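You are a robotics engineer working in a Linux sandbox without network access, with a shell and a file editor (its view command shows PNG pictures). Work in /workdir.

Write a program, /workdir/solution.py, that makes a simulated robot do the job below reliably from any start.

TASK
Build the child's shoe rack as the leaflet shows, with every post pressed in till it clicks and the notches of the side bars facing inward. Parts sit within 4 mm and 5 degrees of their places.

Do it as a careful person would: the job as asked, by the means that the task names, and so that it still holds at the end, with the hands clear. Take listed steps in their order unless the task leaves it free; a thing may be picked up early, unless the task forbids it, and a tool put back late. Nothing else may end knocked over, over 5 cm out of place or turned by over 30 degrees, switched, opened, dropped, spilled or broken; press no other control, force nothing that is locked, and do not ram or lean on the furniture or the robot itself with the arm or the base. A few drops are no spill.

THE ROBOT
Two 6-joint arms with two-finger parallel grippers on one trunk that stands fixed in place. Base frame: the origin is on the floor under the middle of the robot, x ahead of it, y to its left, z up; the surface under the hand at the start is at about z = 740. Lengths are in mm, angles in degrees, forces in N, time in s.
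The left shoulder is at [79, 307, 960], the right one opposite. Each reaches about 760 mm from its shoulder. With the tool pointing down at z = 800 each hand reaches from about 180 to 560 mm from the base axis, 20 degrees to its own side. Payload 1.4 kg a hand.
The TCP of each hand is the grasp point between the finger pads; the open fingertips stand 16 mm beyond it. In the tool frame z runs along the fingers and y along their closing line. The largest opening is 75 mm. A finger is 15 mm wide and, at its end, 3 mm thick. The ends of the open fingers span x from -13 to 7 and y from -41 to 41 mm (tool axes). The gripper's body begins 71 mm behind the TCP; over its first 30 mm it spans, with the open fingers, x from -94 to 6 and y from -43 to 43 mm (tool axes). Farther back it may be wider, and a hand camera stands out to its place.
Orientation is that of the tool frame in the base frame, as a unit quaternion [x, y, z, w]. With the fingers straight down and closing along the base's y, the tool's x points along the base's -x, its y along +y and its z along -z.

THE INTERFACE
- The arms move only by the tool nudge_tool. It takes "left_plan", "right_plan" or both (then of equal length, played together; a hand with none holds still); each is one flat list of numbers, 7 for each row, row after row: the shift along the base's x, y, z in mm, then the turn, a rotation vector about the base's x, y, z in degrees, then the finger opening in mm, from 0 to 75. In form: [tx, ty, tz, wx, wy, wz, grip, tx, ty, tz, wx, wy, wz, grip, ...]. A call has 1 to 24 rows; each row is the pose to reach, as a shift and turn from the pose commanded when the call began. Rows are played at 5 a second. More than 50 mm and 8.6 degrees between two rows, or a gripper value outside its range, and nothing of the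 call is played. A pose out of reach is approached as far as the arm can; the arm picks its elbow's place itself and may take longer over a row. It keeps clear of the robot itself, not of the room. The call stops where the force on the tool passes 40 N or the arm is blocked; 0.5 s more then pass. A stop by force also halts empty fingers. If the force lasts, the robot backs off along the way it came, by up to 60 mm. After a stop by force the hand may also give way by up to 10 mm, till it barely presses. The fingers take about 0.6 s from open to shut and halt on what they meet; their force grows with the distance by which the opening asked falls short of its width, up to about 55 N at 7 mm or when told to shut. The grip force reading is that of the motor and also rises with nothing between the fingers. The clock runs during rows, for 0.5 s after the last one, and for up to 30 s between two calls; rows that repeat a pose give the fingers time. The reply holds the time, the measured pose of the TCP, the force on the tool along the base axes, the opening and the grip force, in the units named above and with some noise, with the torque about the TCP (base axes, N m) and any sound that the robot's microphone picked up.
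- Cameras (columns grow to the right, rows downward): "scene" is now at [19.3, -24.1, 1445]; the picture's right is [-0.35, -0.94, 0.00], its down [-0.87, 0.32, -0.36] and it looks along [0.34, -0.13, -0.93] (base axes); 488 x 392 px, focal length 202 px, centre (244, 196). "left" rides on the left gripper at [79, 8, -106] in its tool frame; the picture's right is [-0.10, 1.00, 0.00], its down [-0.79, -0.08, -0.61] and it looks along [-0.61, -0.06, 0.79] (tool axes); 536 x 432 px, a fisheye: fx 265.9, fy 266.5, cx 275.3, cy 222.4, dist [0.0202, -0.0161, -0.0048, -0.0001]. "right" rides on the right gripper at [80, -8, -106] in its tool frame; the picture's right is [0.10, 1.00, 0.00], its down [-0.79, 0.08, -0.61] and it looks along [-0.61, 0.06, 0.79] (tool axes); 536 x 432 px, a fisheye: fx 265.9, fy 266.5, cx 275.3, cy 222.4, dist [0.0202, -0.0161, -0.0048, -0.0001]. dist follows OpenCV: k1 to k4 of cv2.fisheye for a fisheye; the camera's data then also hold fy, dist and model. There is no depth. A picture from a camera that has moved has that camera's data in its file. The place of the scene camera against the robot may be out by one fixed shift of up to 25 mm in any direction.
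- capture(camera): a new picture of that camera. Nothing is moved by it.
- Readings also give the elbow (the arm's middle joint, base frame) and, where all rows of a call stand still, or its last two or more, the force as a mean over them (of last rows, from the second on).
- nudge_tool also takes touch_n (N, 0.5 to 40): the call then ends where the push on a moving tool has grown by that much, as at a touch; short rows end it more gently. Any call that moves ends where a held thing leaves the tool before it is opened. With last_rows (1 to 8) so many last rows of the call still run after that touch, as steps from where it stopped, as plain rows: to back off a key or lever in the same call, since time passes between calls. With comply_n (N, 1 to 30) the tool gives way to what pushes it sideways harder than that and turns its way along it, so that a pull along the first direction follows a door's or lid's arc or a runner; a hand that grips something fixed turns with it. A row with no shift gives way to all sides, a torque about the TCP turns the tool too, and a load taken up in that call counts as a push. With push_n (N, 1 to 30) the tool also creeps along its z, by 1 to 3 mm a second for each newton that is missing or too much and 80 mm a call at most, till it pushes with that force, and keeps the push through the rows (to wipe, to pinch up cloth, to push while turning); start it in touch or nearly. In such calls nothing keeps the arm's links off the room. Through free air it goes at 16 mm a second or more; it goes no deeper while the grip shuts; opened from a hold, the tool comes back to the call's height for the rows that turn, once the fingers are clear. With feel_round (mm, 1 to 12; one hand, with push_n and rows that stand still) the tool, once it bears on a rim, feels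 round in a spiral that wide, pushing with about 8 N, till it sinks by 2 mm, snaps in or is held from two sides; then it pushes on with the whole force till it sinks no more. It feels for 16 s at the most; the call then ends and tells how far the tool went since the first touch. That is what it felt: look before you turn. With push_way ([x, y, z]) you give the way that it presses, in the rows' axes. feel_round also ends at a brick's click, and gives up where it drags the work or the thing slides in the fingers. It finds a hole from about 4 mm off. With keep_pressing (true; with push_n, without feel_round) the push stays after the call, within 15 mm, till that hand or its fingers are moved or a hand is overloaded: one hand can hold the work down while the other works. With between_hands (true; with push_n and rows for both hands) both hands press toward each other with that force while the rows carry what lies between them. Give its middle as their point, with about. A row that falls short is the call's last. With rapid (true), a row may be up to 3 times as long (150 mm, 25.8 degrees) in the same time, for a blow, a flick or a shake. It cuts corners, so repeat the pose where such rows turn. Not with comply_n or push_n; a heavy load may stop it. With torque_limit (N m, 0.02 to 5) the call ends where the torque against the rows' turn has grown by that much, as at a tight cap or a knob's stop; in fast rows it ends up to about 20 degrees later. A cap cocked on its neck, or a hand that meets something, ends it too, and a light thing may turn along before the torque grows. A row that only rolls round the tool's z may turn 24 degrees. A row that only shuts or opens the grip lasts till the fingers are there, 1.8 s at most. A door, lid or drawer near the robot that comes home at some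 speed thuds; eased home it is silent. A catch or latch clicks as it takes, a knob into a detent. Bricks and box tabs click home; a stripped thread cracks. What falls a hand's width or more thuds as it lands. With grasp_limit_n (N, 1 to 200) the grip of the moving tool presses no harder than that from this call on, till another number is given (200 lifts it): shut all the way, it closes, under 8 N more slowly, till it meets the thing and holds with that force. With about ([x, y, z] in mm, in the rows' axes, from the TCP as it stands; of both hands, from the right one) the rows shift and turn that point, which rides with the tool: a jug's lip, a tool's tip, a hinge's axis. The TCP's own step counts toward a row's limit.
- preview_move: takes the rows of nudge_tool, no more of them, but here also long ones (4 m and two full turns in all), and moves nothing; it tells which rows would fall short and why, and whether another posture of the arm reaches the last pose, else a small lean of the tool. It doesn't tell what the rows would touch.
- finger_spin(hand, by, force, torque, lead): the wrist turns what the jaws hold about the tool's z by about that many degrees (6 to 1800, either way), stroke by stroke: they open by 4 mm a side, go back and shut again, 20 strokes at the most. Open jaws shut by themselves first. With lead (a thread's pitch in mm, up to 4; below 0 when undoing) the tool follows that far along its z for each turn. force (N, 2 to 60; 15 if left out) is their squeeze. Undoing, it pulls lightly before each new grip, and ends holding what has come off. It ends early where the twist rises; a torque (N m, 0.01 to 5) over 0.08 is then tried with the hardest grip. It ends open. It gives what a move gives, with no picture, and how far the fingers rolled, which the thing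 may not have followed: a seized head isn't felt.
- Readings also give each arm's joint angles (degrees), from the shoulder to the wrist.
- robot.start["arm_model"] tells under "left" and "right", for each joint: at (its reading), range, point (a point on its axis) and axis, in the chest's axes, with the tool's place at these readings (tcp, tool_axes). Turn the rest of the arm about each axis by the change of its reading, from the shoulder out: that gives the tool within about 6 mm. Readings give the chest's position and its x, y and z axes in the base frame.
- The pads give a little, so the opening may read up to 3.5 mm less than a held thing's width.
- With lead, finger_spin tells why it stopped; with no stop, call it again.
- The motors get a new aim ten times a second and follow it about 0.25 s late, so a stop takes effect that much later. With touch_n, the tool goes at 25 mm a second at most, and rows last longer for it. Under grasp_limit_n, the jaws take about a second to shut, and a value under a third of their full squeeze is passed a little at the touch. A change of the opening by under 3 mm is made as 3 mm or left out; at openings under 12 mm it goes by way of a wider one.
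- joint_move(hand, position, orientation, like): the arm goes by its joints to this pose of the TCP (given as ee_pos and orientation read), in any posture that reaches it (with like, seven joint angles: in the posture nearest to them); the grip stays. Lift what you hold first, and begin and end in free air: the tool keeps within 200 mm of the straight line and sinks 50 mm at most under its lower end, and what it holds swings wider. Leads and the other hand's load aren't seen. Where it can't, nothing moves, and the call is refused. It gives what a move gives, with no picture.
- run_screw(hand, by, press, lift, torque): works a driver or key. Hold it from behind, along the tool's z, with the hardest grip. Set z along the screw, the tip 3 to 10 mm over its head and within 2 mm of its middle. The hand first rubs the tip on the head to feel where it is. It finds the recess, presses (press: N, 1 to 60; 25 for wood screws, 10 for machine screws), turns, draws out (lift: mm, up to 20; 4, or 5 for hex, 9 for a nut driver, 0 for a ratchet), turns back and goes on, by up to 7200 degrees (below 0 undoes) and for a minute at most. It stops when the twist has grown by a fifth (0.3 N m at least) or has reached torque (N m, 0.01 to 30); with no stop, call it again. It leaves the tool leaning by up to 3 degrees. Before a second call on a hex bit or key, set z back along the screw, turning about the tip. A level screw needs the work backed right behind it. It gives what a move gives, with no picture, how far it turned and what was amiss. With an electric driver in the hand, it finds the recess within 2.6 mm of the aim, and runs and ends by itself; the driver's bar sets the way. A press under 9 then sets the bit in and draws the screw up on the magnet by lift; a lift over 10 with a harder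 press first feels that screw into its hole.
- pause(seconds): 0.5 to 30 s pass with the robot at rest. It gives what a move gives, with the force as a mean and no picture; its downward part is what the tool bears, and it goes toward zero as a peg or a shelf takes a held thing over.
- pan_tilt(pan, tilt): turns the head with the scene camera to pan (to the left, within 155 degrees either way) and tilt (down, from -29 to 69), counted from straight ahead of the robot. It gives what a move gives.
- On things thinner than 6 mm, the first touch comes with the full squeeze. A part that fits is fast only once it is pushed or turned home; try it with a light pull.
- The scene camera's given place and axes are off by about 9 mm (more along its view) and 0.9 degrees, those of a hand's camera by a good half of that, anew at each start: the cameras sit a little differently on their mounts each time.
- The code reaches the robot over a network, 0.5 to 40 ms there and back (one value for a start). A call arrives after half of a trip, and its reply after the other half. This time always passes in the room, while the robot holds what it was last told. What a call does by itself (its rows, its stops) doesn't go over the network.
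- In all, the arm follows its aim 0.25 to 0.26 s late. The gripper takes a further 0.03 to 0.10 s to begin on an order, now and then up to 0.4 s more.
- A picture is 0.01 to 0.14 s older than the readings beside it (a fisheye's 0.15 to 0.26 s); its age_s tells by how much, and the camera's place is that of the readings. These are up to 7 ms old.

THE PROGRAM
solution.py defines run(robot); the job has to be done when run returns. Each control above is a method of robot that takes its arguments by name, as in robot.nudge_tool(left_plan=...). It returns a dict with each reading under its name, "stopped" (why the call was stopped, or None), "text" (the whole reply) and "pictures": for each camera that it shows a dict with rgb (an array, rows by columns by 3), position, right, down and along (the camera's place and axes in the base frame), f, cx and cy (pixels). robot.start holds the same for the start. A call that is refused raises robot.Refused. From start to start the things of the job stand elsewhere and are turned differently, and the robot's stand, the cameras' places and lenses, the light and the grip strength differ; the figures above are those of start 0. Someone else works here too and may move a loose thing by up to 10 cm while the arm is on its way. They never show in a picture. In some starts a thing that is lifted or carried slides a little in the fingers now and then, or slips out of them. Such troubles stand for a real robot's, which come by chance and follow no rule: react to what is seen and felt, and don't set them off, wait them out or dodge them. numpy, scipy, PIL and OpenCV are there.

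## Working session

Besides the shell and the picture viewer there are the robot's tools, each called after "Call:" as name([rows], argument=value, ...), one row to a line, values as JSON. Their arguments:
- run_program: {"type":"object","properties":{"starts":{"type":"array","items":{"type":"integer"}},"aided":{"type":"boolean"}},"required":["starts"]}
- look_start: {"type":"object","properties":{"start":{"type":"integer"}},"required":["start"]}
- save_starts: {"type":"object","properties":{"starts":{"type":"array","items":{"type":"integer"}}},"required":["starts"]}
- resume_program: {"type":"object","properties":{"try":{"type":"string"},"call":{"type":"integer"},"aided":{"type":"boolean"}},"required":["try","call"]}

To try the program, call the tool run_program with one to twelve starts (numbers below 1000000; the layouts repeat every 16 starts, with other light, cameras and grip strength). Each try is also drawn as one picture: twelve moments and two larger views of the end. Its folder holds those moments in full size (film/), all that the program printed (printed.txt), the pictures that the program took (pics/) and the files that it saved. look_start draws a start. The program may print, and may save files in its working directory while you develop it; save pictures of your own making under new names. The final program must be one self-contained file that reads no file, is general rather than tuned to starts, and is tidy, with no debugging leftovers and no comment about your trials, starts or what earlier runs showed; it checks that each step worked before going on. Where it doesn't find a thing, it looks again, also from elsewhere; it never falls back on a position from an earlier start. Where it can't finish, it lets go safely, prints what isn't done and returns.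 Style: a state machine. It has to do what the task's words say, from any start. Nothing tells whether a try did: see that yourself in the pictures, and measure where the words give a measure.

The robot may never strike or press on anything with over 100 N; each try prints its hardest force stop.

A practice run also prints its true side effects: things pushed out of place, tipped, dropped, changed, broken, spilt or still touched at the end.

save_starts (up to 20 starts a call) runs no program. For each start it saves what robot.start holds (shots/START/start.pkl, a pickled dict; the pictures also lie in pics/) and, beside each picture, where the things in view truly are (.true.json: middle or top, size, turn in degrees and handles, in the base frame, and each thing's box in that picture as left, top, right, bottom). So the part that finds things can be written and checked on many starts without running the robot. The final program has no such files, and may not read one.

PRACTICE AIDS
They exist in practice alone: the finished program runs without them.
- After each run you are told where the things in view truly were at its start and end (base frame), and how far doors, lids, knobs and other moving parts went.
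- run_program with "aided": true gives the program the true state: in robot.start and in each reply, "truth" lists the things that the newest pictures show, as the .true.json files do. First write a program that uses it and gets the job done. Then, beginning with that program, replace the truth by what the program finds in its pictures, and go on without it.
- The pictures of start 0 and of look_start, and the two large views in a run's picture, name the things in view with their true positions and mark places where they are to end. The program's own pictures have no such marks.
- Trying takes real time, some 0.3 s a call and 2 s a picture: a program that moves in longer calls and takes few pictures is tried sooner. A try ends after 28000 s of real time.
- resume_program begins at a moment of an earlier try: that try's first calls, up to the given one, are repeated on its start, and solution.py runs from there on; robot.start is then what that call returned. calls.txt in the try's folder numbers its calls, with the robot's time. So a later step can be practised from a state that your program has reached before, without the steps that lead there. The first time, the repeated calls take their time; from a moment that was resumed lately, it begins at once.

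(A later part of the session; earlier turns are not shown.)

View /workdir/v/a.png

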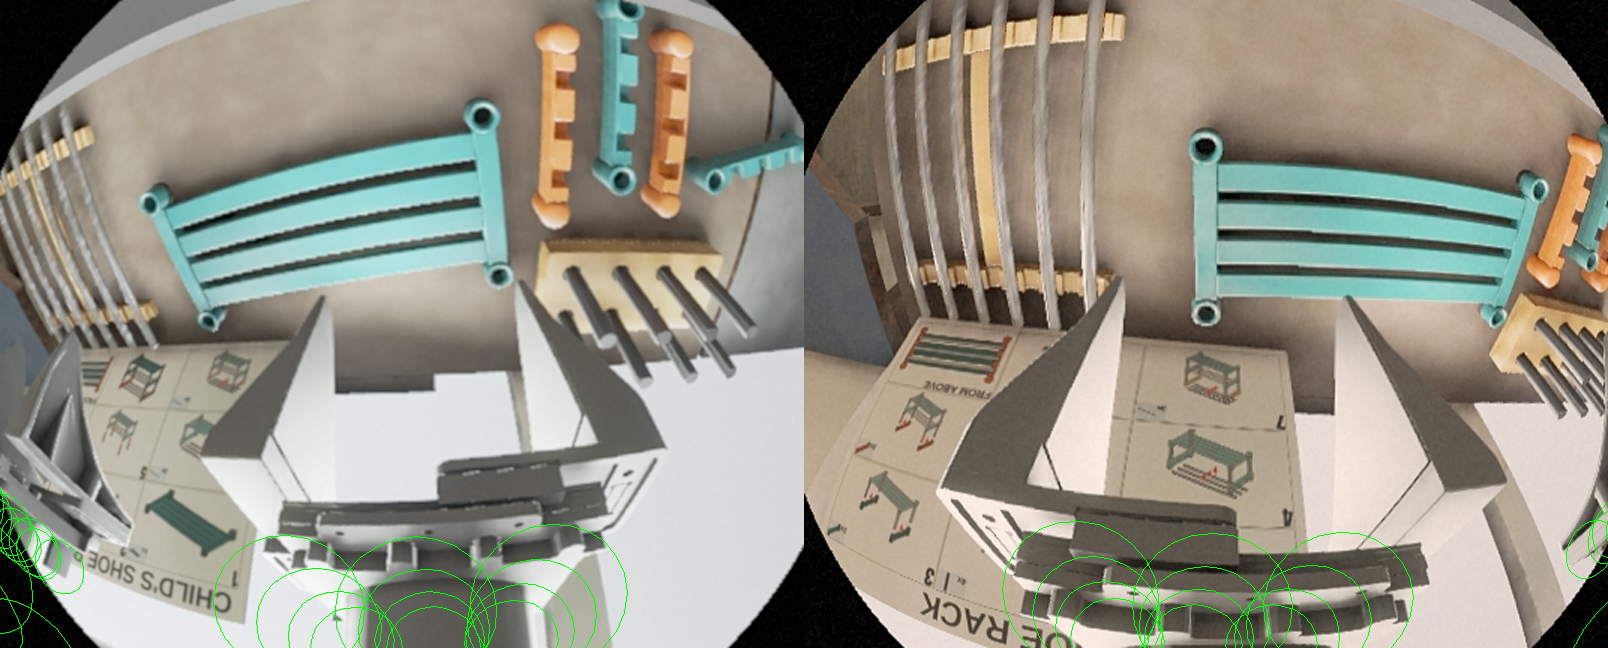

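```bash
cd /workdir; cat > src/g_plan.py <<'E'
# ---------------------------------------------------------------- choosing grasps, relays and viewpoints

Grasp = collections.namedtuple("Grasp", "pose opening cost firm")
Move = collections.namedtuple("Move", "cost action hand part place tool opening partner", defaults=[None])
HOVER = 55.0
SPINS = np.array([turn("z", angle) for angle in range(0, 360, 15)])


def pinch(point, azimuth, tilt, depth):
    """A hand that has the point on the middle line of its pads, this far beyond the TCP."""
    return tool(point, azimuth, tilt) @ at(6 - 0.4 * depth, 0, -depth)


def rod_grasps(opening, rows):
    return [Grasp(flip @ pinch([0, 0, along], 0, tilt, depth), opening, cost, True)
            for along, tilt, depth, cost in rows for flip in (np.eye(4), turn("y", 180))]


def bar_grasps(rows):
    return [Grasp(turn("z", side) @ at(0, 0, 21) @ turn("y", roll) @ pinch([0, along, 0], 90, tilt, depth),
                  46 if roll else 38, cost, not roll) for along, tilt, roll, depth, cost in rows for side in (0, 180)]


BAR_GRASPS = bar_grasps(
    [(0, 0, 0, 4, 0.1), (0, 15, 0, 4, 0), (0, 30, 0, 4, 0.3), (0, 45, 0, 4, 1), (0, -15, 0, 4, 0.6),
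     (-21, 0, 0, 4, 0.8), (-21, 30, 0, 4, 0.8), (21, 0, 0, 4, 0.8), (-46, 15, 0, 4, 2), (-46, 45, 0, 4, 2.5)]
    + [(0, tilt, side * roll, 6, roll / 5) for tilt in (0, 25) for roll in (15, 26, 37) for side in (-1, 1)]
    + [(along, tilt, roll, 9, 2) for along, tilt in ((-50, 35), (50, -20), (-50, 0)) for roll in (-90, 90, 180)])
GRASPS = {
    POST: rod_grasps(36, [(42, 30, 0, 0), (42, 43, 0, 0.5), (42, 15, 0, 0.8), (33, 62, 9, 3), (33, 90, 9, 5),
                          (-33, 90, 9, 5), (33, -55, 9, 4)]),
    RAIL: rod_grasps(30, [(0, 90, 6, 0), (0, 70, 6, 0.5), (0, 110, 6, 0.5), (45, 90, 6, 1), (45, 70, 6, 1.3),
                          (-45, 90, 6, 1), (0, 90, 10.5, 1.5), (45, 80, 10.5, 2.5), (-45, 90, 10.5, 2.5)]),
    MIDDLE_BAR: BAR_GRASPS, TOP_BAR: BAR_GRASPS}


def moved_with(kind, old, new, T):
    """Pose T, moved as a part has moved from old to new; a rod's turn about itself or end for end doesn't count."""
    if kind.round:
        a, b = old[:3, 2], new[:3, 2]
        new = pose(aligned(a, np.sign(a @ b) * b)[:3, :3] @ old[:3, :3], new[:3, 3])
    return new @ inv(old) @ T


def way_in(purpose, T):
    """The direction in which a hand comes to its pose."""
    if purpose == "meet":
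        return T[..., :3, 2]
    across = T[..., :3, 1] * (purpose == "pick")
    return unit(across * across[..., 2:] - UP)


class Planner:
    """Rates hand poses by reach and clearance, and finds the cheapest chain of grasps that brings a part to its seat."""

    RELAY = {"hand_over": 3.0, "set_down": 4.0}

    def __init__(self, belief, room, sight, start):
        self.belief, self.room, self.sight = belief, room, sight
        self.random, self.whim = np.random.default_rng(2), 0.0
        self.fields = {hand: View(hand, start["pictures"][hand]) for hand in HANDS}
        for hand, field in self.fields.items():
            field.cover_hand(MOUNTS[hand], WIDE)
            field.open = cv2.erode(field.open, np.ones((21, 21)))

    def rate(self, hand, T, opening, purpose, part):
        """The cost of each pose in an array: infinite if the hand can't come to it."""
        kin = self.belief.kin[hand]
        q = kin.inverse(np.array([shifted(T, -d * way_in(purpose, T)) for d in (0, 0.4 * HOVER, HOVER + 10)]))
        margin = kin.margin(q).min(0)
        cost = np.where(margin > 5, (np.maximum(22 - margin, 0) / 9) ** 2, np.inf)
        if purpose != "meet":
            cost[T[:, 2, 2] > -0.25] = np.inf
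        i = np.flatnonzero(np.isfinite(cost))
        if len(i):
            gaps = self.room.clearance(hand, q[:, i], opening, ignore=[part], alone=True)
            gap = np.minimum(gaps.min(0), gaps[-1] - 6)
            cost[i] += np.where(gap > 0, (np.maximum(12 - gap, 0) / 6) ** 2, np.inf)
            lever = kin.jacobian(q[0, i], T[i, :3, 3])[:, 2]
            give = np.sum(lever ** 2 / Arm.STIFFNESS, 1)
            cost[i] += (give / 5.5) ** 3 * (1 if purpose == "press" else 0.3) + 0.3 * (q[0, i, 5] / 1.5) ** 2
            if purpose == "press":
                cost[i] += np.where(kin.margin(q[0, i] - 24 * lever / Arm.STIFFNESS) > 0, 0, 12)
            if part.kind.round:
                cost[i] += (1 if purpose == "meet" else 12) * T[i, 2, 1] ** 2
        return cost + self.whim * self.random.random(len(cost))

    def options(self, hand, part, grasps, places, purpose):
        """For each place of a part and each grasp: the cost and pose of the hand, a rod being turned as suits best."""
        spins = SPINS if part.kind.round else SPINS[:1]
        T = np.array(places)[:, None, None] @ spins @ np.array([g.pose for g in grasps])[:, None]
        cost, openings = np.zeros(T.shape[:3]), np.array([g.opening for g in grasps])
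        for opening in set(openings):
            some = T[:, openings == opening]
            cost[:, openings == opening] = self.rate(hand, some.reshape(-1, 4, 4), opening, purpose, part).reshape(some.shape[:3])
        return cost.min(2), np.take_along_axis(T, cost.argmin(2)[:, :, None, None, None], 2)[:, :, 0]

    def stations(self, kind):
        """Poses in the air at which a part may go from hand to hand."""
        level = aligned(kind.axis, np.array([0, 1.0, 0])) @ at(*-kind.shape.ball[:3])
        yaws, rolls = ((0, -25, 25), [0]) if kind.round else ([0], range(0, 360, 30))
        return [at(x, 0, z) @ turn("z", yaw + end) @ turn("y", roll) @ level for x, z in ((300, 1080), (380, 1060), (350, 1150))
                for yaw in yaws for end in (0, 180) for roll in rolls]

    def spots(self, part, count):
        """Poses on the table with free room round them."""
        places = self.random.uniform([*self.room.low, 0], [*self.room.high, 360], (12 * count, 3))
        places = np.array([at(x, y, TABLE) @ turn("z", angle) @ part.kind.rests[0] for x, y, angle in places])
        balls = moved_balls(places, part.kind.balls)
        inside = np.all((balls[..., :2] > self.room.low + 20) & (balls[..., :2] < self.room.high - 20), (1, 2))
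        gaps = self.room.distance(balls + [0, 0, 14, 0], [part]).min(1)
        return places[inside & (gaps > 13)][:count]

    @staticmethod
    def apart(kind, grasps):
        """For each two grasps: nothing if both hands fit on the part at once, else infinity."""
        hands = [moved_balls(g.pose, hand_balls(round(g.opening) + 10)[0]) for g in grasps]
        hands = np.array(hands)
        if kind.round:
            hands[..., 0], hands[..., 1] = norm(hands[..., :2]), 0
        return np.array([np.where(ball_gaps(hands, balls) > 14, 0, np.inf) for balls in hands])

    def relays(self, part, grasps, value):
        """Lowers the value of each grasp where another hand or the table helps; returns the first moves of these ways."""
        kind, moves = part.kind, {}
        price = np.array([g.cost if g in GRASPS[kind] else np.inf for g in grasps])
        stations, apart = self.stations(kind), self.apart(kind, grasps)
        air = {hand: self.options(hand, part, grasps, stations, "meet") for hand in HANDS}
        spots = self.spots(part, 70) if kind in BARS else []
        table = {hand: self.options(hand, part, grasps, spots, "pick") for hand in HANDS} if len(spots) else {}
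        for _, hand in itertools.product(range(2), HANDS):
            other = OTHER[hand]
            total = air[hand][0][:, :, None] + apart + (air[other][0] + price + value[other])[:, None] + self.RELAY["hand_over"]
            for g in np.flatnonzero(total.min((0, 2)) < value[hand]):
                s, k = np.unravel_index(total[:, g].argmin(), total[:, g].shape)
                T, value[hand][g] = air[hand][1][s, g], total[s, g, k]
                place = T @ inv(grasps[g].pose)
                partner = Move(0, "meet", other, part, place, air[other][1][s, k], grasps[k].opening + 10)
                moves[hand, g] = Move(total[s, g, k], "hand_over", hand, part, place, T, grasps[g].opening + 10, partner)
            if table:
                later = np.min([(table[h][0] + price + value[h]).min(1) for h in HANDS], 0)
                total = table[hand][0] + later[:, None] + self.RELAY["set_down"]
                for g in np.flatnonzero(total.min(0) < value[hand]):
                    s = total[:, g].argmin()
                    value[hand][g] = total[s, g]
                    moves[hand, g] = Move(total[s, g], "set_down", hand, part, spots[s], table[hand][1][s, g], grasps[g].opening)
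        return moves

    def seatings(self, part, grasps, seat):
        """For each hand and grasp, the cost of bringing the part home; and the moves that do it."""
        place, value, moves = self.belief.shelf.pose @ seat.pose, {}, {}
        places = [place, place @ turn("y", 180)][:1 + part.kind.round]
        for hand in HANDS:
            cost, T = self.options(hand, part, grasps, places, "press" if part.kind is POST else "fit")
            value[hand] = cost.min(0) + [0 if g.firm else np.inf for g in grasps]
            for g, end in enumerate(cost.argmin(0)):
                moves[hand, g] = Move(value[hand][g], "fit", hand, part, place, T[end, g], grasps[g].opening)
        return value, moves

    def pick(self, parts, seats):
        """The best way to take up one of the parts for one of the seats: a move and its seat."""
        grasps, found = GRASPS[parts[0].kind], []
        price = np.array([g.cost for g in grasps])
        picks = {(hand, part): self.options(hand, part, grasps, [part.pose], "pick") for hand in HANDS for part in parts}
        values = {seat: self.seatings(parts[0], grasps, seat)[0] for seat in seats}
        for with_help in (False, True):
            for seat, value in values.items():
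                if with_help:
                    self.relays(parts[0], grasps, value)
                for (hand, part), (cost, T) in picks.items():
                    total = cost[0] + price + value[hand]
                    g = total.argmin()
                    found.append((Move(total[g], "pick", hand, part, part.pose, T[0, g], grasps[g].opening), seat))
            best = min(found, key=lambda pair: pair[0].cost)
            if best[0].cost < 4.5:
                break
        return best

    def carry(self, part, seat, firm):
        """The best next move for a held part."""
        grasps = [Grasp(inv(part.pose), GRASPS[part.kind][0].opening, 0, firm)] + GRASPS[part.kind]
        value, moves = self.seatings(part, grasps, seat)
        if value[part.hand][0] > 3.5:
            moves.update(self.relays(part, grasps, value))
        return moves[part.hand, 0]

    def press(self, part, end):
        """The best hold for pressing a post, or one end of a bar, home."""
        if part.kind is POST:
            grasps = GRASPS[POST]
        else:
            grasps = [Grasp(pinch([0, end * SOCKET_Y, 20], azimuth, tilt, 3), 44, abs(tilt - 15) / 40, True)
                      for azimuth in (-90, 90) for tilt in (-15, 0, 15, 30, 43)]
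        moves = []
        for hand in HANDS:
            cost, T = self.options(hand, part, grasps, [part.pose], "press")
            moves += [Move(cost[0, g] + grasp.cost, "press", hand, part, part.pose, T[0, g], grasp.opening)
                      for g, grasp in enumerate(grasps)]
        return min(moves, key=lambda move: move.cost)

    def lookout(self, hand, points, distance, across=None, unlike=()):
        """A pose from which the hand's camera has the points in plain view, if possible along a given line."""
        belief, kin, count, centre = self.belief, self.belief.kin[hand], 4000, points.mean(0)
        azimuth, tilt, right, down, far = self.random.uniform([-150, -15, -0.7, -0.8, 0.75], [150, 65, 0.7, 0.2, 1.5], (count, 5)).T
        T = np.tile(np.eye(4), (count, 1, 1))
        T[:, :3, :3] = Rotation.from_euler("ZY", np.c_[azimuth, 180 - tilt], degrees=True).as_matrix()
        seen_at = apply(MOUNTS[hand], unit(np.c_[right, down, np.ones(count)]) * distance * far[:, None])
        T[:, :3, 3] = centre - (T[:, :3, :3] @ seen_at[..., None])[..., 0]
        T[0] = belief.tool(hand)
        q, cameras = kin.inverse(T), T @ MOUNTS[hand]
        P, rays = apply(np.linalg.inv(cameras), points), centre - cameras[:, :3, 3]
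        shown = self.fields[hand].shows(P)
        score = -1.5 * np.abs(np.log(norm(rays) / distance)) + 0.8 * unit(P)[..., 2].min(1)
        score += 2 * np.abs(unit(rays) @ across) if across is not None else -unit(rays)[:, 2]
        score -= sum(1.5 * np.exp(-norm(cameras[:, :3, 3] - eye) / 90) for eye in unlike)
        score -= 0.15 * np.nan_to_num(norm(q - belief.angles(hand))) + 1e3 * (kin.margin(q) < 10)
        order = np.argsort(-score - 4 * shown.mean(1))[:300]
        order = order[score[order] > -100]
        order = order[self.room.clearance(hand, q[order], WIDE) > 25][:30] if len(order) else order
        for i in order:
            shown[i] &= self.sight.unhidden(P[i] * 0.95, P[i] * 0.95, None, *self.sight.surroundings(hand, cameras[i]))
        return T[order[np.argmax(score[order] + 4 * shown[order].mean(1))]] if len(order) else None
E
cat > src/h_job.py <<'E'
# ---------------------------------------------------------------- the job

class Seat:
    """Where a part belongs on the shelf, how deep it goes in, and how many clicks make it fast."""

    def __init__(self, name, kind, T, depth, clicks):
        self.name, self.kind, self.pose, self.depth, self.clicks = name, kind, T, depth, clicks
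        self.part, self.presses, self.troubles = None, 0, 0

    def done(self):
        return self.part is not None and self.clicks <= 0


def leaflet():
    """The steps of the leaflet, each a list of seats. The shelf's x points to the robot's left, its y toward the robot."""
    steps = []
    for storey, (level, bar) in enumerate((("lower", MIDDLE_BAR), ("upper", TOP_BAR))):
        up = at(0, 0, storey * STOREY)
        sides, rows = (("left", 1), ("right", -1)), (("far", -1), ("middle", 0), ("near", 1))
        steps.append([Seat(f"{level} {row} {side} post", POST, up @ at(x * SOCKET_X, y * SOCKET_Y, POST_MIDDLE), 18, 1)
                      for row, y in rows if y for side, x in sides])
        steps.append([Seat(f"{side} {bar.name}", bar, up @ at(x * SOCKET_X, 0, BAR_FOOT) @ turn("z", 90 + 90 * x), 18, 2)
                      for side, x in sides])
        steps.append([Seat(f"{level} {row} rail", RAIL, up @ at(0, y * NOTCH_PITCH, RAIL_MIDDLE) @ turn("y", 90), 15, 0)
                      for row, y in rows])
    return steps


def feet(kind, T):
    """The lower end of an upright part, or both ends of a level one."""
    ends = apply(T, kind.ends)
    return ends[ends[:, 2] < ends[:, 2].min() + 50]


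class Job:
    """The state machine. Each state is a method that returns the name of the next, or raises Trouble."""

    PATIENCE = 10
    PARKS = {"left": tool([300, 470, 1020], 35, 10), "right": tool([300, -470, 1020], -35, 10)}

    def __init__(self, robot):
        self.robot, self.belief, self.arms = robot, Belief(robot.start), {}
        self.room, self.sight = Room(self.belief), Sight(self.belief)
        self.planner = Planner(self.belief, self.room, self.sight, robot.start)
        for hand in HANDS:
            self.arms[hand] = Arm(robot, hand, self.belief, self.arms)
        self.steps = leaflet()
        self.seat, self.move, self.firm = self.steps[0][0], None, True
        self.zones, self.searches, self.inspections = {}, 0, 0
        self.last_seen = np.array([400.0, 300.0])

    def run(self, state="survey"):
        while state:
            try:
                state = getattr(self, state)()
            except Trouble as trouble:
                print(f"{self.seat.name}, {state}: {trouble}")
                self.seat.troubles += 1
                state = "finish" if self.seat.troubles > self.PATIENCE else "recover"

    # Getting about.

    def reach(self, hand, T, opening=None, way=None, work=None):
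        """Takes a hand to T, exactly if the way in is given. The other hand makes room, also for the work at hand."""
        belief, arm, other = self.belief, self.arms[hand], OTHER[hand]
        q = arm.kin.inverse(np.array([T, T if work is None else work]))
        if arm.kin.margin(q).min() < 1:
            raise Trouble("a pose is out of reach")
        width = max(arm.width, opening or 0)
        may_park = not belief.held(other) and norm(between(belief.tool(other), self.PARKS[other])[:3]) > 60
        gap = ball_gaps(self.room.body(hand, q, width, belief.held(hand)), self.room.body(other, belief.angles(other), WIDE))
        vias = None if may_park and gap.min() < 25 else self.room.route(hand, q[0], width)
        if vias is None and may_park and T is not self.PARKS[hand]:
            self.reach(other, self.PARKS[other])
        if vias is None:
            vias = self.room.route(hand, q[0], width)
        if vias is None:
            raise Trouble(f"the {hand} arm finds no free way")
        if opening:
            arm.opening = opening
        if way is None:
            arm.travel([*vias, q[0]])
        else:
            arm.settle(T, way, vias)
        self.check_load(hand)

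    def check_load(self, hand):
        part = self.belief.held(hand)
        if part and self.arms[hand].width < part.kind.width - 7:
            self.last_seen = self.belief.tool(hand)[:2, 3]
            self.belief.lose(part)
            raise Trouble(f"the {part.kind.name} has slipped out of the fingers")

    def let_go(self, move, way):
        arm = self.arms[move.hand]
        arm.grip(move.opening)
        arm.withdraw(-way, HOVER)

    # Looking.

    def look(self, hand):
        """Takes a picture, corrects the belief by it, and looks in it for whatever is missing or has been moved."""
        belief = self.belief
        view = self.sight.view(hand, self.robot.capture(camera=hand)["pictures"][hand])
        self.sight.follow_all(view, belief.known())
        for thing in belief.known():
            if thing.misses == 1 and thing.base is None and thing.kind not in STORES:
                self.unsettle(thing, 2.5)
                self.sight.follow(view, thing)
        self.sight.discover(view, (self.room.window - 480, self.room.window + 10))
        for thing in belief.known():
            if thing.misses >= 3 and thing.kind.width and not (thing.built or thing.hand):
                self.last_seen = thing.pose[:2, 3]
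                belief.lose(thing)
        if self.room.low is not None:
            self.room.take_stock()
        return view

    def look_at(self, hand, points, distance, across=None, unlike=()):
        T = self.planner.lookout(hand, points, distance, across, unlike)
        if T is None:
            return None
        self.reach(hand, T, WIDE)
        return self.look(hand)

    def look_over(self, hand, zone):
        """Looks at a patch of the table, each time from another side."""
        points = np.array([[min(zone[0] + x, self.room.window), zone[1] + y, TABLE + 20]
                           for x in (-110, 0, 110) for y in (-110, 0, 110)])
        view = self.look_at(hand, points, 330, unlike=self.zones[zone])
        self.zones[zone].append(self.belief.camera(hand)[:3, 3])
        return view

    def unsettle(self, thing, size=1.0):
        """Allows for a thing having slid: between the jaws if it is held, else on what it stands on."""
        if thing.hand:
            frame, doubt = self.belief.tool(thing.hand), spread([3, 0.2, 3], [0.3, 3, 0.3])
        else:
            frame, doubt = at(*thing.pose[:3, 3]), spread([2, 2, 0.02], [0.01, 0.01, 150 / thing.kind.length])
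        self.belief.loosen(thing, frame, doubt * size ** 2)

    def misfit(self, part, place):
        """From each foot of a part to where it belongs."""
        gaps = feet(part.kind, place)[None] - feet(part.kind, self.belief.where(part))[:, None]
        return gaps[np.arange(len(gaps)), norm(gaps).argmin(1)]

    def off_centre(self, part, place):
        """How far the part is beside its place; across a rail's notches counts less, since they guide it in."""
        gaps = (self.misfit(part, place) @ self.belief.shelf.pose[:3, :3])[:, :2]
        return norm(gaps * [1, 0.4 if part.kind is RAIL else 1]).max()

    def unsure(self, part):
        """How well the feet of a held part are known against the shelf, in mm."""
        T = self.belief.where(part)
        doubt = self.belief.doubt(part, self.belief.thing_moves(self.belief.shelf))
        return max(np.sqrt(np.trace(carried(doubt, T, at(*foot))[:2, :2])) for foot in feet(part.kind, T))

    def watch(self, hand, part, place, unlike=()):
        """The hand looks, along the other hand's jaws, at the feet of a part and at their place."""
        points = feet(part.kind, self.belief.where(part))
        if part.kind is RAIL:
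            points = points[[norm(points - self.belief.kin[hand].points[0]).argmin()]]
            points = np.vstack([points, points + 0.3 * (place[:3, 3] - points)])
        points = np.vstack([points + rise * UP for rise in (-25, 0, 15)])
        return self.look_at(hand, points, 210, self.belief.tool(OTHER[hand])[:3, 1], unlike)

    # Taking hold.

    def take_hold(self, move):
        """Comes up to a part, looks whether it still is where it was, and shuts the fingers on it."""
        belief, arm, part = self.belief, self.arms[move.hand], move.part
        way = way_in(move.action, move.tool)
        T = moved_with(part.kind, move.place, belief.where(part), move.tool)
        self.reach(move.hand, shifted(T, -HOVER * way), move.opening, way, T)
        if not part.base:
            self.unsettle(part)
        seen = part.seen
        self.look(move.hand)
        if part.pose is not None and part.seen == seen and not part.built:
            self.reach(move.hand, shifted(T, -(HOVER + 35) * way), way=way)
            self.look(move.hand)
        if part.pose is None or (part.misses and not part.built):
            if part.pose is not None and not part.hand:
                self.last_seen = part.pose[:2, 3]
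                belief.lose(part)
            raise Trouble(f"the {part.kind.name} is not where it was")
        before, T = T, moved_with(part.kind, move.place, belief.where(part), move.tool)
        if norm(between(before, T) * [1, 1, 1, 60, 60, 60]) > 22:
            raise Trouble(f"the {part.kind.name} has been moved")
        for _ in range(3):
            arm.settle(T, way)
            if norm(between(belief.tool(move.hand), T)[:3]) < 2.5:
                break
        arm.grip(0)
        if arm.width < part.kind.width - 7:
            self.let_go(move, way)
            raise Trouble(f"the fingers missed the {part.kind.name}")
        return way

    def lay_in_jaws(self, part):
        """The jaws have squared the part up, unless their opening shows that it sits askew."""
        across = np.abs(part.pose[1, :3])
        width = part.kind.width if part.kind.round or across[0] > across[2] else 25.3
        self.firm = self.arms[part.hand].width < width - 0.5
        if self.firm:
            self.belief.clamp(part)
        else:
            self.belief.loosen(part, self.belief.tool(part.hand), spread(2.5, [4, 4, 4]))

    def push_home(self, hand, point):
        """Presses ever harder till it clicks."""
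        arm = self.arms[hand]
        q, self.seat.presses = arm.q, self.seat.presses + 1
        try:
            for force in (16, 20, 24, 28):
                if arm.clicks or self.seat.clicks <= 0:
                    break
                arm.press(q, point, force)
        except Trouble as trouble:
            print(f"{self.seat.name}: {trouble}")
        self.seat.clicks -= arm.take_clicks()
        arm.relax(q)
        self.unsettle(self.belief.shelf, 0.7)

    # The states.

    def survey(self):
        """Finds the shelf from the head, then the other things and the arms' errors from the hands."""
        belief, room = self.belief, self.room
        for hand in HANDS:
            self.reach(hand, self.PARKS[hand], WIDE)
        for head in (None, (0, 58), (-15, 66), (15, 50)):
            if head:
                self.robot.pan_tilt(pan=head[0], tilt=head[1])
            overview = self.sight.view("scene", self.robot.capture(camera="scene")["pictures"]["scene"])
            self.sight.discover(overview, (150, 700))
            if belief.shelf.pose is not None:
                break
        else:
            raise Trouble("the shelf is not to be seen")
        room.window, room.leaflet, room.leaflet_end = self.sight.back_of_table(overview) - np.array([15, 15, -15])
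        x, y = belief.shelf.pose[:2, 3]
        zones = [(x, y + 130), (x - 90, y + 330), (x + 100, y + 330), (x, y - 130), (x - 60, y - 330), (x + 60, y - 330),
                 (x, y + 500), (x - 130, y), (x + 130, y)]
        self.zones = {zone: [] for zone in zones}
        for hand, tour in (("left", zones[:3]), ("right", zones[3:6])):
            views = [view for view in (self.look_over(hand, zone) for zone in tour) if view]
            if not views or not self.sight.find_fingers(hand, views):
                raise Trouble(f"the {hand} camera doesn't make out its fingers")
        for zone in zones[6:] + zones:
            if len(belief.known()) < len(KIT) and self.searches < 6:
                self.searches += 1
                self.look_over("left" if zone[1] >= y else "right", zone)
        if any(store.pose is None for store in belief.of(*STORES)):
            raise Trouble("the post block or the rail holder is not to be seen")
        room.window, room.leaflet, room.leaflet_end = self.sight.back_of_table(overview) - np.array([3, 3, -8])
        room.take_stock()
        return "choose"

    def choose(self):
        """Picks the next seat in the leaflet's order, and the part and hand for it."""
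        if self.room.low is None:
            return "survey"
        if any(self.belief.held(hand) for hand in HANDS):
            return "carry"
        seats = next((left for left in ([s for s in step if not s.done()] for step in self.steps) if left), None)
        if not seats:
            return "inspect"
        self.seat = next((seat for seat in seats if seat.part), seats[0])
        self.planner.whim = min(self.seat.troubles, 3) * 0.7
        if self.seat.part:
            return "press"
        parts = [t for t in self.belief.of(self.seat.kind) if t.pose is not None and not t.built]
        if not parts:
            return "search"
        self.move, self.seat = self.planner.pick(parts, seats if self.seat.kind in BARS else seats[:1])
        if np.isinf(self.move.cost):
            if any(t.pose is None for t in self.belief.of(self.seat.kind)):
                return "search"
            raise Trouble(f"no hand can bring a {self.seat.kind.name} there")
        return "pick"

    def search(self):
        """Looks over the table for a missing part, first near where one was last seen."""
        self.searches += 1
        if self.searches % 4 == 0:
            self.seat.troubles += 1
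        if self.seat.troubles > self.PATIENCE:
            raise Trouble(f"no {self.seat.kind.name} is to be found")
        zone = min(self.zones, key=lambda z: norm(z - self.last_seen) + 130 * len(self.zones[z]))
        self.look_over("left" if zone[1] + 30 * (-1) ** self.searches > 0 else "right", zone)
        return "choose"

    def pick(self):
        move = self.move
        self.take_hold(move)
        self.belief.hand_to(move.part, move.hand)
        self.arms[move.hand].withdraw(UP, HOVER)
        self.check_load(move.hand)
        self.lay_in_jaws(move.part)
        if not self.firm:
            self.look(move.hand)
        return "carry"

    def carry(self):
        part = next(self.belief.held(hand) for hand in HANDS if self.belief.held(hand))
        self.move = self.planner.carry(part, self.seat, self.firm)
        if np.isinf(self.move.cost):
            self.lay_aside(part)
            raise Trouble(f"the {part.kind.name} is held so that it can't be fitted")
        return self.move.action

    def hand_over(self):
        move, part = self.move, self.move.part
        self.reach(move.hand, move.tool)
        self.unsettle(part)
        self.look(move.hand)
        self.take_hold(move.partner)
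        self.belief.hand_to(part, move.partner.hand)
        self.let_go(move, way_in("meet", move.tool))
        self.check_load(move.partner.hand)
        self.lay_in_jaws(part)
        return "carry"

    def set_down(self):
        """Stands a bar on the table, to take it anew with another grasp or hand."""
        belief, move, part = self.belief, self.move, self.move.part
        self.reach(move.hand, shifted(move.tool, HOVER * UP), way=-UP, work=move.tool)
        self.unsettle(part)
        self.look(move.hand)
        T = shifted(move.place @ inv(part.pose), -UP)
        if self.room.clearance(move.hand, belief.kin[move.hand].inverse(T), move.opening) < -4:
            raise Trouble("the bar has slid in the fingers")
        self.arms[move.hand].settle(T, -UP)
        belief.put(part, move.place, spread([2, 2, 0.2], [0.2, 0.2, 2]), belief.shelf)
        part.base = None
        self.let_go(move, way_in("pick", move.tool))
        return "choose"

    def fit(self):
        """Lines the held part up over its seat by both cameras, and lowers it in."""
        belief, move, seat, part = self.belief, self.move, self.seat, self.move.part
        arm, watcher, eyes = self.arms[move.hand], OTHER[move.hand], []

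        def place():
            return belief.shelf.pose @ seat.pose

        def goal(gap):
            return shifted(moved_with(part.kind, move.tool @ part.pose, place(), move.tool), gap * UP)

        self.reach(move.hand, goal(seat.depth + 25), way=-UP, work=goal(0))
        self.unsettle(part)
        self.unsettle(belief.shelf, 0.5)
        self.look(move.hand)
        for _ in range(3):
            seen = part.seen
            self.watch(watcher, part, place(), eyes)
            eyes.append(belief.camera(watcher)[:3, 3])
            if part.seen > seen and self.unsure(part) < 1.3:
                break
        if self.unsure(part) > 2.5 or belief.shelf.misses:
            raise Trouble(f"the {part.kind.name} and its seat are not seen well enough")
        shift = between(move.tool, goal(0))
        if norm(shift[:3]) > 25 or np.isinf(self.planner.rate(move.hand, goal(0)[None], move.opening, "fit", part)[0]):
            raise Trouble(f"the {part.kind.name} or the shelf has moved")
        for _ in range(3):
            self.hover(arm, goal(seat.depth + 5), place())
            self.look(watcher)
            self.hover(arm, goal(seat.depth + 5), place(), 1.0)
            arm.take_clicks()
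            arm.glide(goal(-0.5), -UP, seat.depth + 5, 4.5)
            if arm.clicks or self.is_in(part, place(), watcher):
                return "secure"
            arm.withdraw(UP, 14)
            self.unsettle(part, 0.4)
            self.unsettle(belief.shelf)
            self.look(move.hand)
        raise Trouble(f"the {part.kind.name} doesn't go in")

    def hover(self, arm, T, place, good=0.0):
        """Settles over a seat till the held part is lined up with it."""
        for _ in range(4):
            if self.off_centre(self.belief.held(arm.hand), place) < good:
                break
            arm.settle(T, -UP)
            self.check_load(arm.hand)
            good = max(good, 1.0) + 0.15

    def is_in(self, part, place, watcher):
        """Whether the held part has sunk into its seat; a level one may have tipped, so the picture has to tell."""
        if part.kind is not POST:
            self.belief.jolt(part.hand)
            self.unsettle(part, 0.7)
            self.unsettle(self.belief.shelf, 0.5)
            self.look(watcher)
            self.belief.jolt(part.hand)
        return np.abs(self.misfit(part, place)[:, 2]).max() < 7

    def secure(self):
        """The part is in its seat: a post is pressed home at once, and the hand lets go."""
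        belief, move, seat, part = self.belief, self.move, self.seat, self.move.part
        belief.put(part, belief.shelf.pose @ seat.pose, SEATED, belief.shelf)
        seat.part, part.built, part.side = part, True, 9
        if part.kind is POST:
            self.push_home(move.hand, part.pose[:3, 3])
        seat.clicks -= self.arms[move.hand].take_clicks()
        self.let_go(move, -UP)
        self.unsettle(belief.shelf, 0.5)
        if part.kind is RAIL and not self.lies_in(seat, HANDS):
            raise Trouble("the rail has not dropped into its notches")
        return "choose"

    def lies_in(self, seat, hands):
        """Measures where a rail lies; if that is not in its notches, it counts as a loose part again."""
        belief, part = self.belief, seat.part
        belief.put(part, belief.shelf.pose @ seat.pose, spread(2.5, 1), belief.shelf)
        for hand in hands:
            self.look(hand)
        place = belief.shelf.pose @ seat.pose
        if part.misses < 2 and norm(self.misfit(part, place)).max() < 6:
            belief.put(part, place, spread([0.3, 0.8, 1.2], 0.2), belief.shelf)
            return True
        seat.part, part.base, part.built = None, None, False
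        return False

    def press(self):
        """Takes hold of a post, or of one end of a bar, and presses it home."""
        seat = self.seat
        if seat.presses >= 3 * len(feet(seat.kind, seat.pose)):
            print(f"{seat.name}: pressed with the full force, but no click was heard")
            seat.clicks = 0
            return "choose"
        end = (-1) ** seat.presses
        move = self.move = self.planner.press(seat.part, end)
        if np.isinf(move.cost):
            raise Trouble("no hand can press it")
        way = self.take_hold(move)
        self.push_home(move.hand, apply(seat.part.pose, [0, end * SOCKET_Y * (seat.kind in BARS), 20]))
        self.let_go(move, way)
        return "choose"

    def inspect(self):
        """Looks the finished rack over from both sides."""
        belief = self.belief
        self.inspections += 1
        for hand, x in zip(HANDS, (SOCKET_X, -SOCKET_X)):
            points = [(k * x, y, RAIL_MIDDLE + z) for k in (1, 0.4) for y in (-NOTCH_PITCH, NOTCH_PITCH) for z in (0, STOREY)]
            self.look_at(hand, apply(belief.shelf.pose, points), 300, belief.shelf.pose[:3, 1])
        rails = [seat for step in self.steps for seat in step if seat.kind is RAIL]
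        suspects = [seat for seat in rails if seat.part.misses and self.inspections < 3]
        return "finish" if all([self.lies_in(seat, HANDS) for seat in suspects]) else "choose"

    def recover(self):
        """Frees the hands from wherever they are, so that the job can be planned anew."""
        for hand, arm in self.arms.items():
            self.check_load(hand)
            part = self.belief.held(hand)
            if not part and arm.opening == 0:
                arm.grip(max(36, arm.width + 20))
            gap = self.room.clearance(hand, self.belief.angles(hand), arm.width, part)
            if gap < 10:
                near_other = gap < self.room.clearance(hand, self.belief.angles(hand), arm.width, part, alone=True)
                arm.withdraw(-self.belief.tool(hand)[:3, 2] if near_other else UP, 45)
        return "choose"

    def lay_aside(self, part):
        """Lowers a held part onto a free place on the table, and lets go."""
        hand, room = part.hand, self.room
        kin = self.belief.kin[hand]
        for x, y, azimuth, tilt in self.planner.random.uniform([*room.low, -90, 0], [*room.high, 90, 45], (400, 4)):
            T = tool([x, y, TABLE], azimuth, tilt)
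            balls = np.vstack([moved_balls(T @ part.pose, part.kind.balls), moved_balls(T, hand_balls(40)[0])])
            T = shifted(T, (TABLE + 2 - np.min(balls[:, 2] - balls[:, 3])) * UP)
            q = kin.inverse(np.array([shifted(T, rise * UP) for rise in (0, 15, HOVER)]))
            if kin.margin(q).min() > 8 and room.clearance(hand, q[1:], 40, part, alone=True).min() > 14:
                self.reach(hand, shifted(T, HOVER * UP), way=-UP, work=T)
                self.arms[hand].settle(T, -UP)
                self.belief.lose(part)
                self.last_seen = T[:2, 3]
                self.let_go(Move(0, "set_down", hand, part, None, T, 40), -UP)
                return

    def finish(self):
        """Puts down what is still held, takes the hands away and says what is not done."""
        for hand in HANDS:
            try:
                self.recover()
                if self.belief.held(hand):
                    self.lay_aside(self.belief.held(hand))
                self.reach(hand, self.PARKS[hand])
            except Trouble as trouble:
                print(f"the {hand} hand is not parked: {trouble}")
        missing = [seat.name for step in self.steps for seat in step if not seat.done()]
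        print("Not done: " + ", ".join(missing) if missing else "The rack is built.")


def run(robot):
    Job(robot).run()
E
python - <<'E'
p='/workdir/src/a_geometry.py'; s=open(p).read()
s=s.replace("import functools\n","import collections\nimport functools\n")
open(p,'w').write(s)
p='/workdir/src/e_room.py'; s=open(p).read()
s=s.replace('''        if self.belief.shelf.pose is None:
            gaps.append(np.maximum(np.abs(y) - 350, height - 270 * any(t.built for t in self.belief.things)))
''','')
open(p,'w').write(s)
p='/workdir/src/f_arm.py'; s=open(p).read()
s=s.replace('''    def restart(self):''','''    def take_clicks(self):
        clicks, self.clicks = self.clicks, 0
        return clicks

    def restart(self):''')
open(p,'w').write(s)
p='/workdir/src/g_plan.py'; s=open(p).read()
s=s.replace("price = np.array([g.cost if g in GRASPS[kind] else np.inf for g in grasps])","price = np.array([g.cost for g in grasps])").replace("GRASPS[part.kind][0].opening, 0, firm)]","GRASPS[part.kind][0].opening, np.inf, firm)]")
s=s.replace('''        hands = [moved_balls(g.pose, hand_balls(round(g.opening) + 10)[0]) for g in grasps]
        hands = np.array(hands)
''','''        hands = np.array([moved_balls(g.pose, hand_balls(g.opening + 10)[0]) for g in grasps])
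''')
open(p,'w').write(s)
p='/workdir/src/b_shapes.py'; s=open(p).read()
s=s.replace("STORES = {","SEATED = spread(0.3, 0.3)\nSTORES = {")
open(p,'w').write(s)
p='/workdir/src/c_belief.py'; s=open(p).read()
s=s.replace('''        self.P[self.lenses["scene"], self.lenses["scene"]] = spread(16, 0.7)
''','')
s=s.replace('''    def error_terms(self''','''    def jolt(self, hand):
        """The arm is bent by a touch, or springs back from one."""
        drift = np.arange(self.size)[self.joints[hand]][18:]
        self.P[drift, drift] += self.DRIFT ** 2

    def head_at(self, T):
        slot = self.lenses["scene"]
        self.mounts["scene"], self.P[slot], self.P[:, slot] = T, 0, 0
        self.P[slot, slot] = spread(16, 0.7)

    def error_terms(self''')
s=s.replace('''        """Sets a thing down at T, by itself or fixed to a base."""
        thing.pose, thing.hand, thing.base, thing.misses = T, None, base, 0
''','''        """Sets a thing, with all that stands in it, down at T: by itself or fixed to a base."""
        riders = [(rider, inv(thing.pose) @ rider.pose) for rider in self.group(thing)[1:]]
        thing.pose, thing.hand, thing.base, thing.misses = T, None, base, 0
''').replace('''        self.derive(thing, adjoint(inv(T)) @ moves, noise)
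''','''        self.derive(thing, adjoint(inv(T)) @ moves, noise)
        for rider, seat in riders:
            self.put(rider, T @ seat, SEATED, thing)
''')
open(p,'w').write(s)
p='/workdir/src/d_sight.py'; s=open(p).read()
s=s.replace("self.belief.mounts[name] = view.given","self.belief.head_at(view.given)")
s=s[:s.index("    def surroundings(")]+'''    def surroundings(self, name, camera=None, thing=None):
        """The arms and the other things that may stand in the way, in the camera's axes."""
        back = inv(self.belief.camera(name) if camera is None else camera)
        gone = self.belief.group(thing) if thing and thing.misses > 1 else [thing]
        things = [(t.kind, back @ self.belief.where(t)) for t in self.belief.known() if t not in gone]
        arms = np.vstack([self.belief.arm(hand) for hand in HANDS if hand != name])
        return things, moved_balls(back, arms) + [0, 0, 0, 3]

'''+s[s.index("    @staticmethod\n    def unhidden"):]
import re
s=re.sub(r"self\.surroundings\(view, (\w+)\)",r"self.surroundings(view.name, thing=\1)",s)
old=s[s.index("    def discover("):s.index("    def back_of_table(")]
new='''    def discover(self, view, depths):
        """Looks, between two values of x, for the things that have no pose or have twice not been found at it."""
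        belief = self.belief
        for kind in [SHELF] if view.name == "scene" else [SHELF, *BARS, BLOCK, HOLDER, POST, RAIL]:
            store = next((t for t in belief.of(*STORES) if STORES[t.kind][0] is kind), None)
            if store and store.pose is None:
                continue
            if store:
                self.restock(view, store)
            missing = [t for t in belief.of(kind) if t.pose is None
                       or (t.misses > 1 and not (t.base or t.hand or kind in STORES))]
            places = self.candidates(view, kind, depths, missing[0]) if missing else []
            finds = [self.locate(view, missing[0], *place) for place in places]
            least = 0.65 if kind.width else 0.5
            for _, fit, frame, rest in sorted((f for f in finds if f[0] > least), key=lambda f: -f[0]):
                if not missing or self.taken(missing[0], belief.camera(view.name) @ fit.pose):
                    continue
                thing = missing[0]
                belief.put(thing, frame @ rest, carried(self.lying_doubt(kind, 40), frame, frame @ rest))
                belief.observe_thing(view.name, thing, fit)
                thing.side = 0.0
                if kind not in STORES or self.stock(view, thing):
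                    self.follow_all(view, belief.group(missing.pop(0)))

    def shows_in(self, view, part, T):
        """The share of a part's outline that the picture shows at T; None if too little would be in view."""
        X = inv(self.belief.camera(view.name)) @ T
        fit = self.fit(view, part.kind, X, spread(1, 0.3), self.surroundings(view.name, thing=part))
        return fit.share if fit and fit.count > 20 else None

    def stock(self, view, store):
        """Fills the post block or the rail holder; where the picture doesn't show the parts, it was something else."""
        belief, (kind, slots, doubt) = self.belief, STORES[store.kind]
        for part, slot in zip(belief.of(kind), slots):
            belief.put(part, store.pose @ slot, doubt, store)
        shares = [share for part in belief.of(kind) if (share := self.shows_in(view, part, part.pose)) is not None]
        if len(shares) < 4 or np.median(shares) < 0.6:
            for thing in belief.group(store):
                belief.lose(thing)
        return store.pose is not None

    def restock(self, view, store):
        """Looks for missing posts or rails in the free places of their store."""
        kind, slots, doubt = STORES[store.kind]
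        for T in store.pose @ np.array(slots):
            part = next((t for t in self.belief.of(kind) if t.pose is None), None)
            if part and not self.taken(part, T, store) and (self.shows_in(view, part, T) or 0) > 0.8:
                self.belief.put(part, T, doubt, store)

    def taken(self, thing, T, but=None):
        """Whether another thing already fills the place."""
        points = apply(T, thing.kind.balls[:, :3])
        return any(np.mean(t.kind.solid.distance(apply(inv(self.belief.where(t)), points)) < 4) > 0.15
                   for t in self.belief.known() if t is not but and t not in self.belief.group(thing))

'''
s=s.replace(old,new)
s=s.replace("        return window, leaflet, step(np.median(strip, 0)[::-1], ys[ys < y + 100][::-1])","        return np.array([window, leaflet, step(np.median(strip, 0)[::-1], ys[ys < y + 100][::-1])])")
open(p,'w').write(s)
p='/workdir/dev/common.py'; s=open(p).read()
s=s.replace("sight.surroundings(view,t)","sight.surroundings(view.name,thing=t)")
open(p,'w').write(s)
E
python - <<'E'
import json,glob
t=json.load(open('/workdir/shots/3/pics/000_scene.true.json')); print(t.keys()); 
for x in t['things']:
    if 'bar' in x['name'] or 'shelf' in x['name']: print(x)
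print([x for x in t['things'] if 'rail' in x['name']][0])
E
```

```text
dict_keys(['time_s', 'things'])
{'name': 'bottom shelf', 'centre': [451.0, -72.0, 753.0], 'size': [337.0, 171.0, 26.0], 'yaw': -100.0, 'tilt': 0, 'foot_top_z': [740.0, 766.0], 'box': [205, 219, 300, 268]}
{'name': 'middle side bar', 'centre': [449.0, 381.0, 760.0], 'size': [25.0, 170.0, 40.0], 'yaw': 29.0, 'tilt': 0, 'foot_top_z': [740.0, 780.0], 'box': [101, 236, 154, 268]}
{'name': 'middle side bar', 'centre': [415.0, 200.0, 760.0], 'size': [25.0, 170.0, 40.0], 'yaw': 97.0, 'tilt': 0, 'foot_top_z': [740.0, 780.0], 'box': [174, 233, 184, 281]}
{'name': 'top side bar', 'centre': [677.0, 175.0, 759.0], 'size': [25.0, 170.0, 38.0], 'yaw': -10.0, 'tilt': 0, 'foot_top_z': [740.0, 778.0], 'box': [171, 195, 210, 206]}
{'name': 'top side bar', 'centre': [414.0, 143.0, 759.0], 'size': [25.0, 170.0, 38.0], 'yaw': 88.0, 'tilt': 0, 'foot_top_z': [740.0, 778.0], 'box': [188, 233, 200, 281]}
{'name': 'rack rail', 'centre': [475.0, -308.0, 758.0], 'size': [320.0, 12.0, 12.0], 'yaw': 0.0, 'tilt': 7, 'foot_top_z': [751.0, 765.0], 'box': [314, 239, 328, 271]}
```

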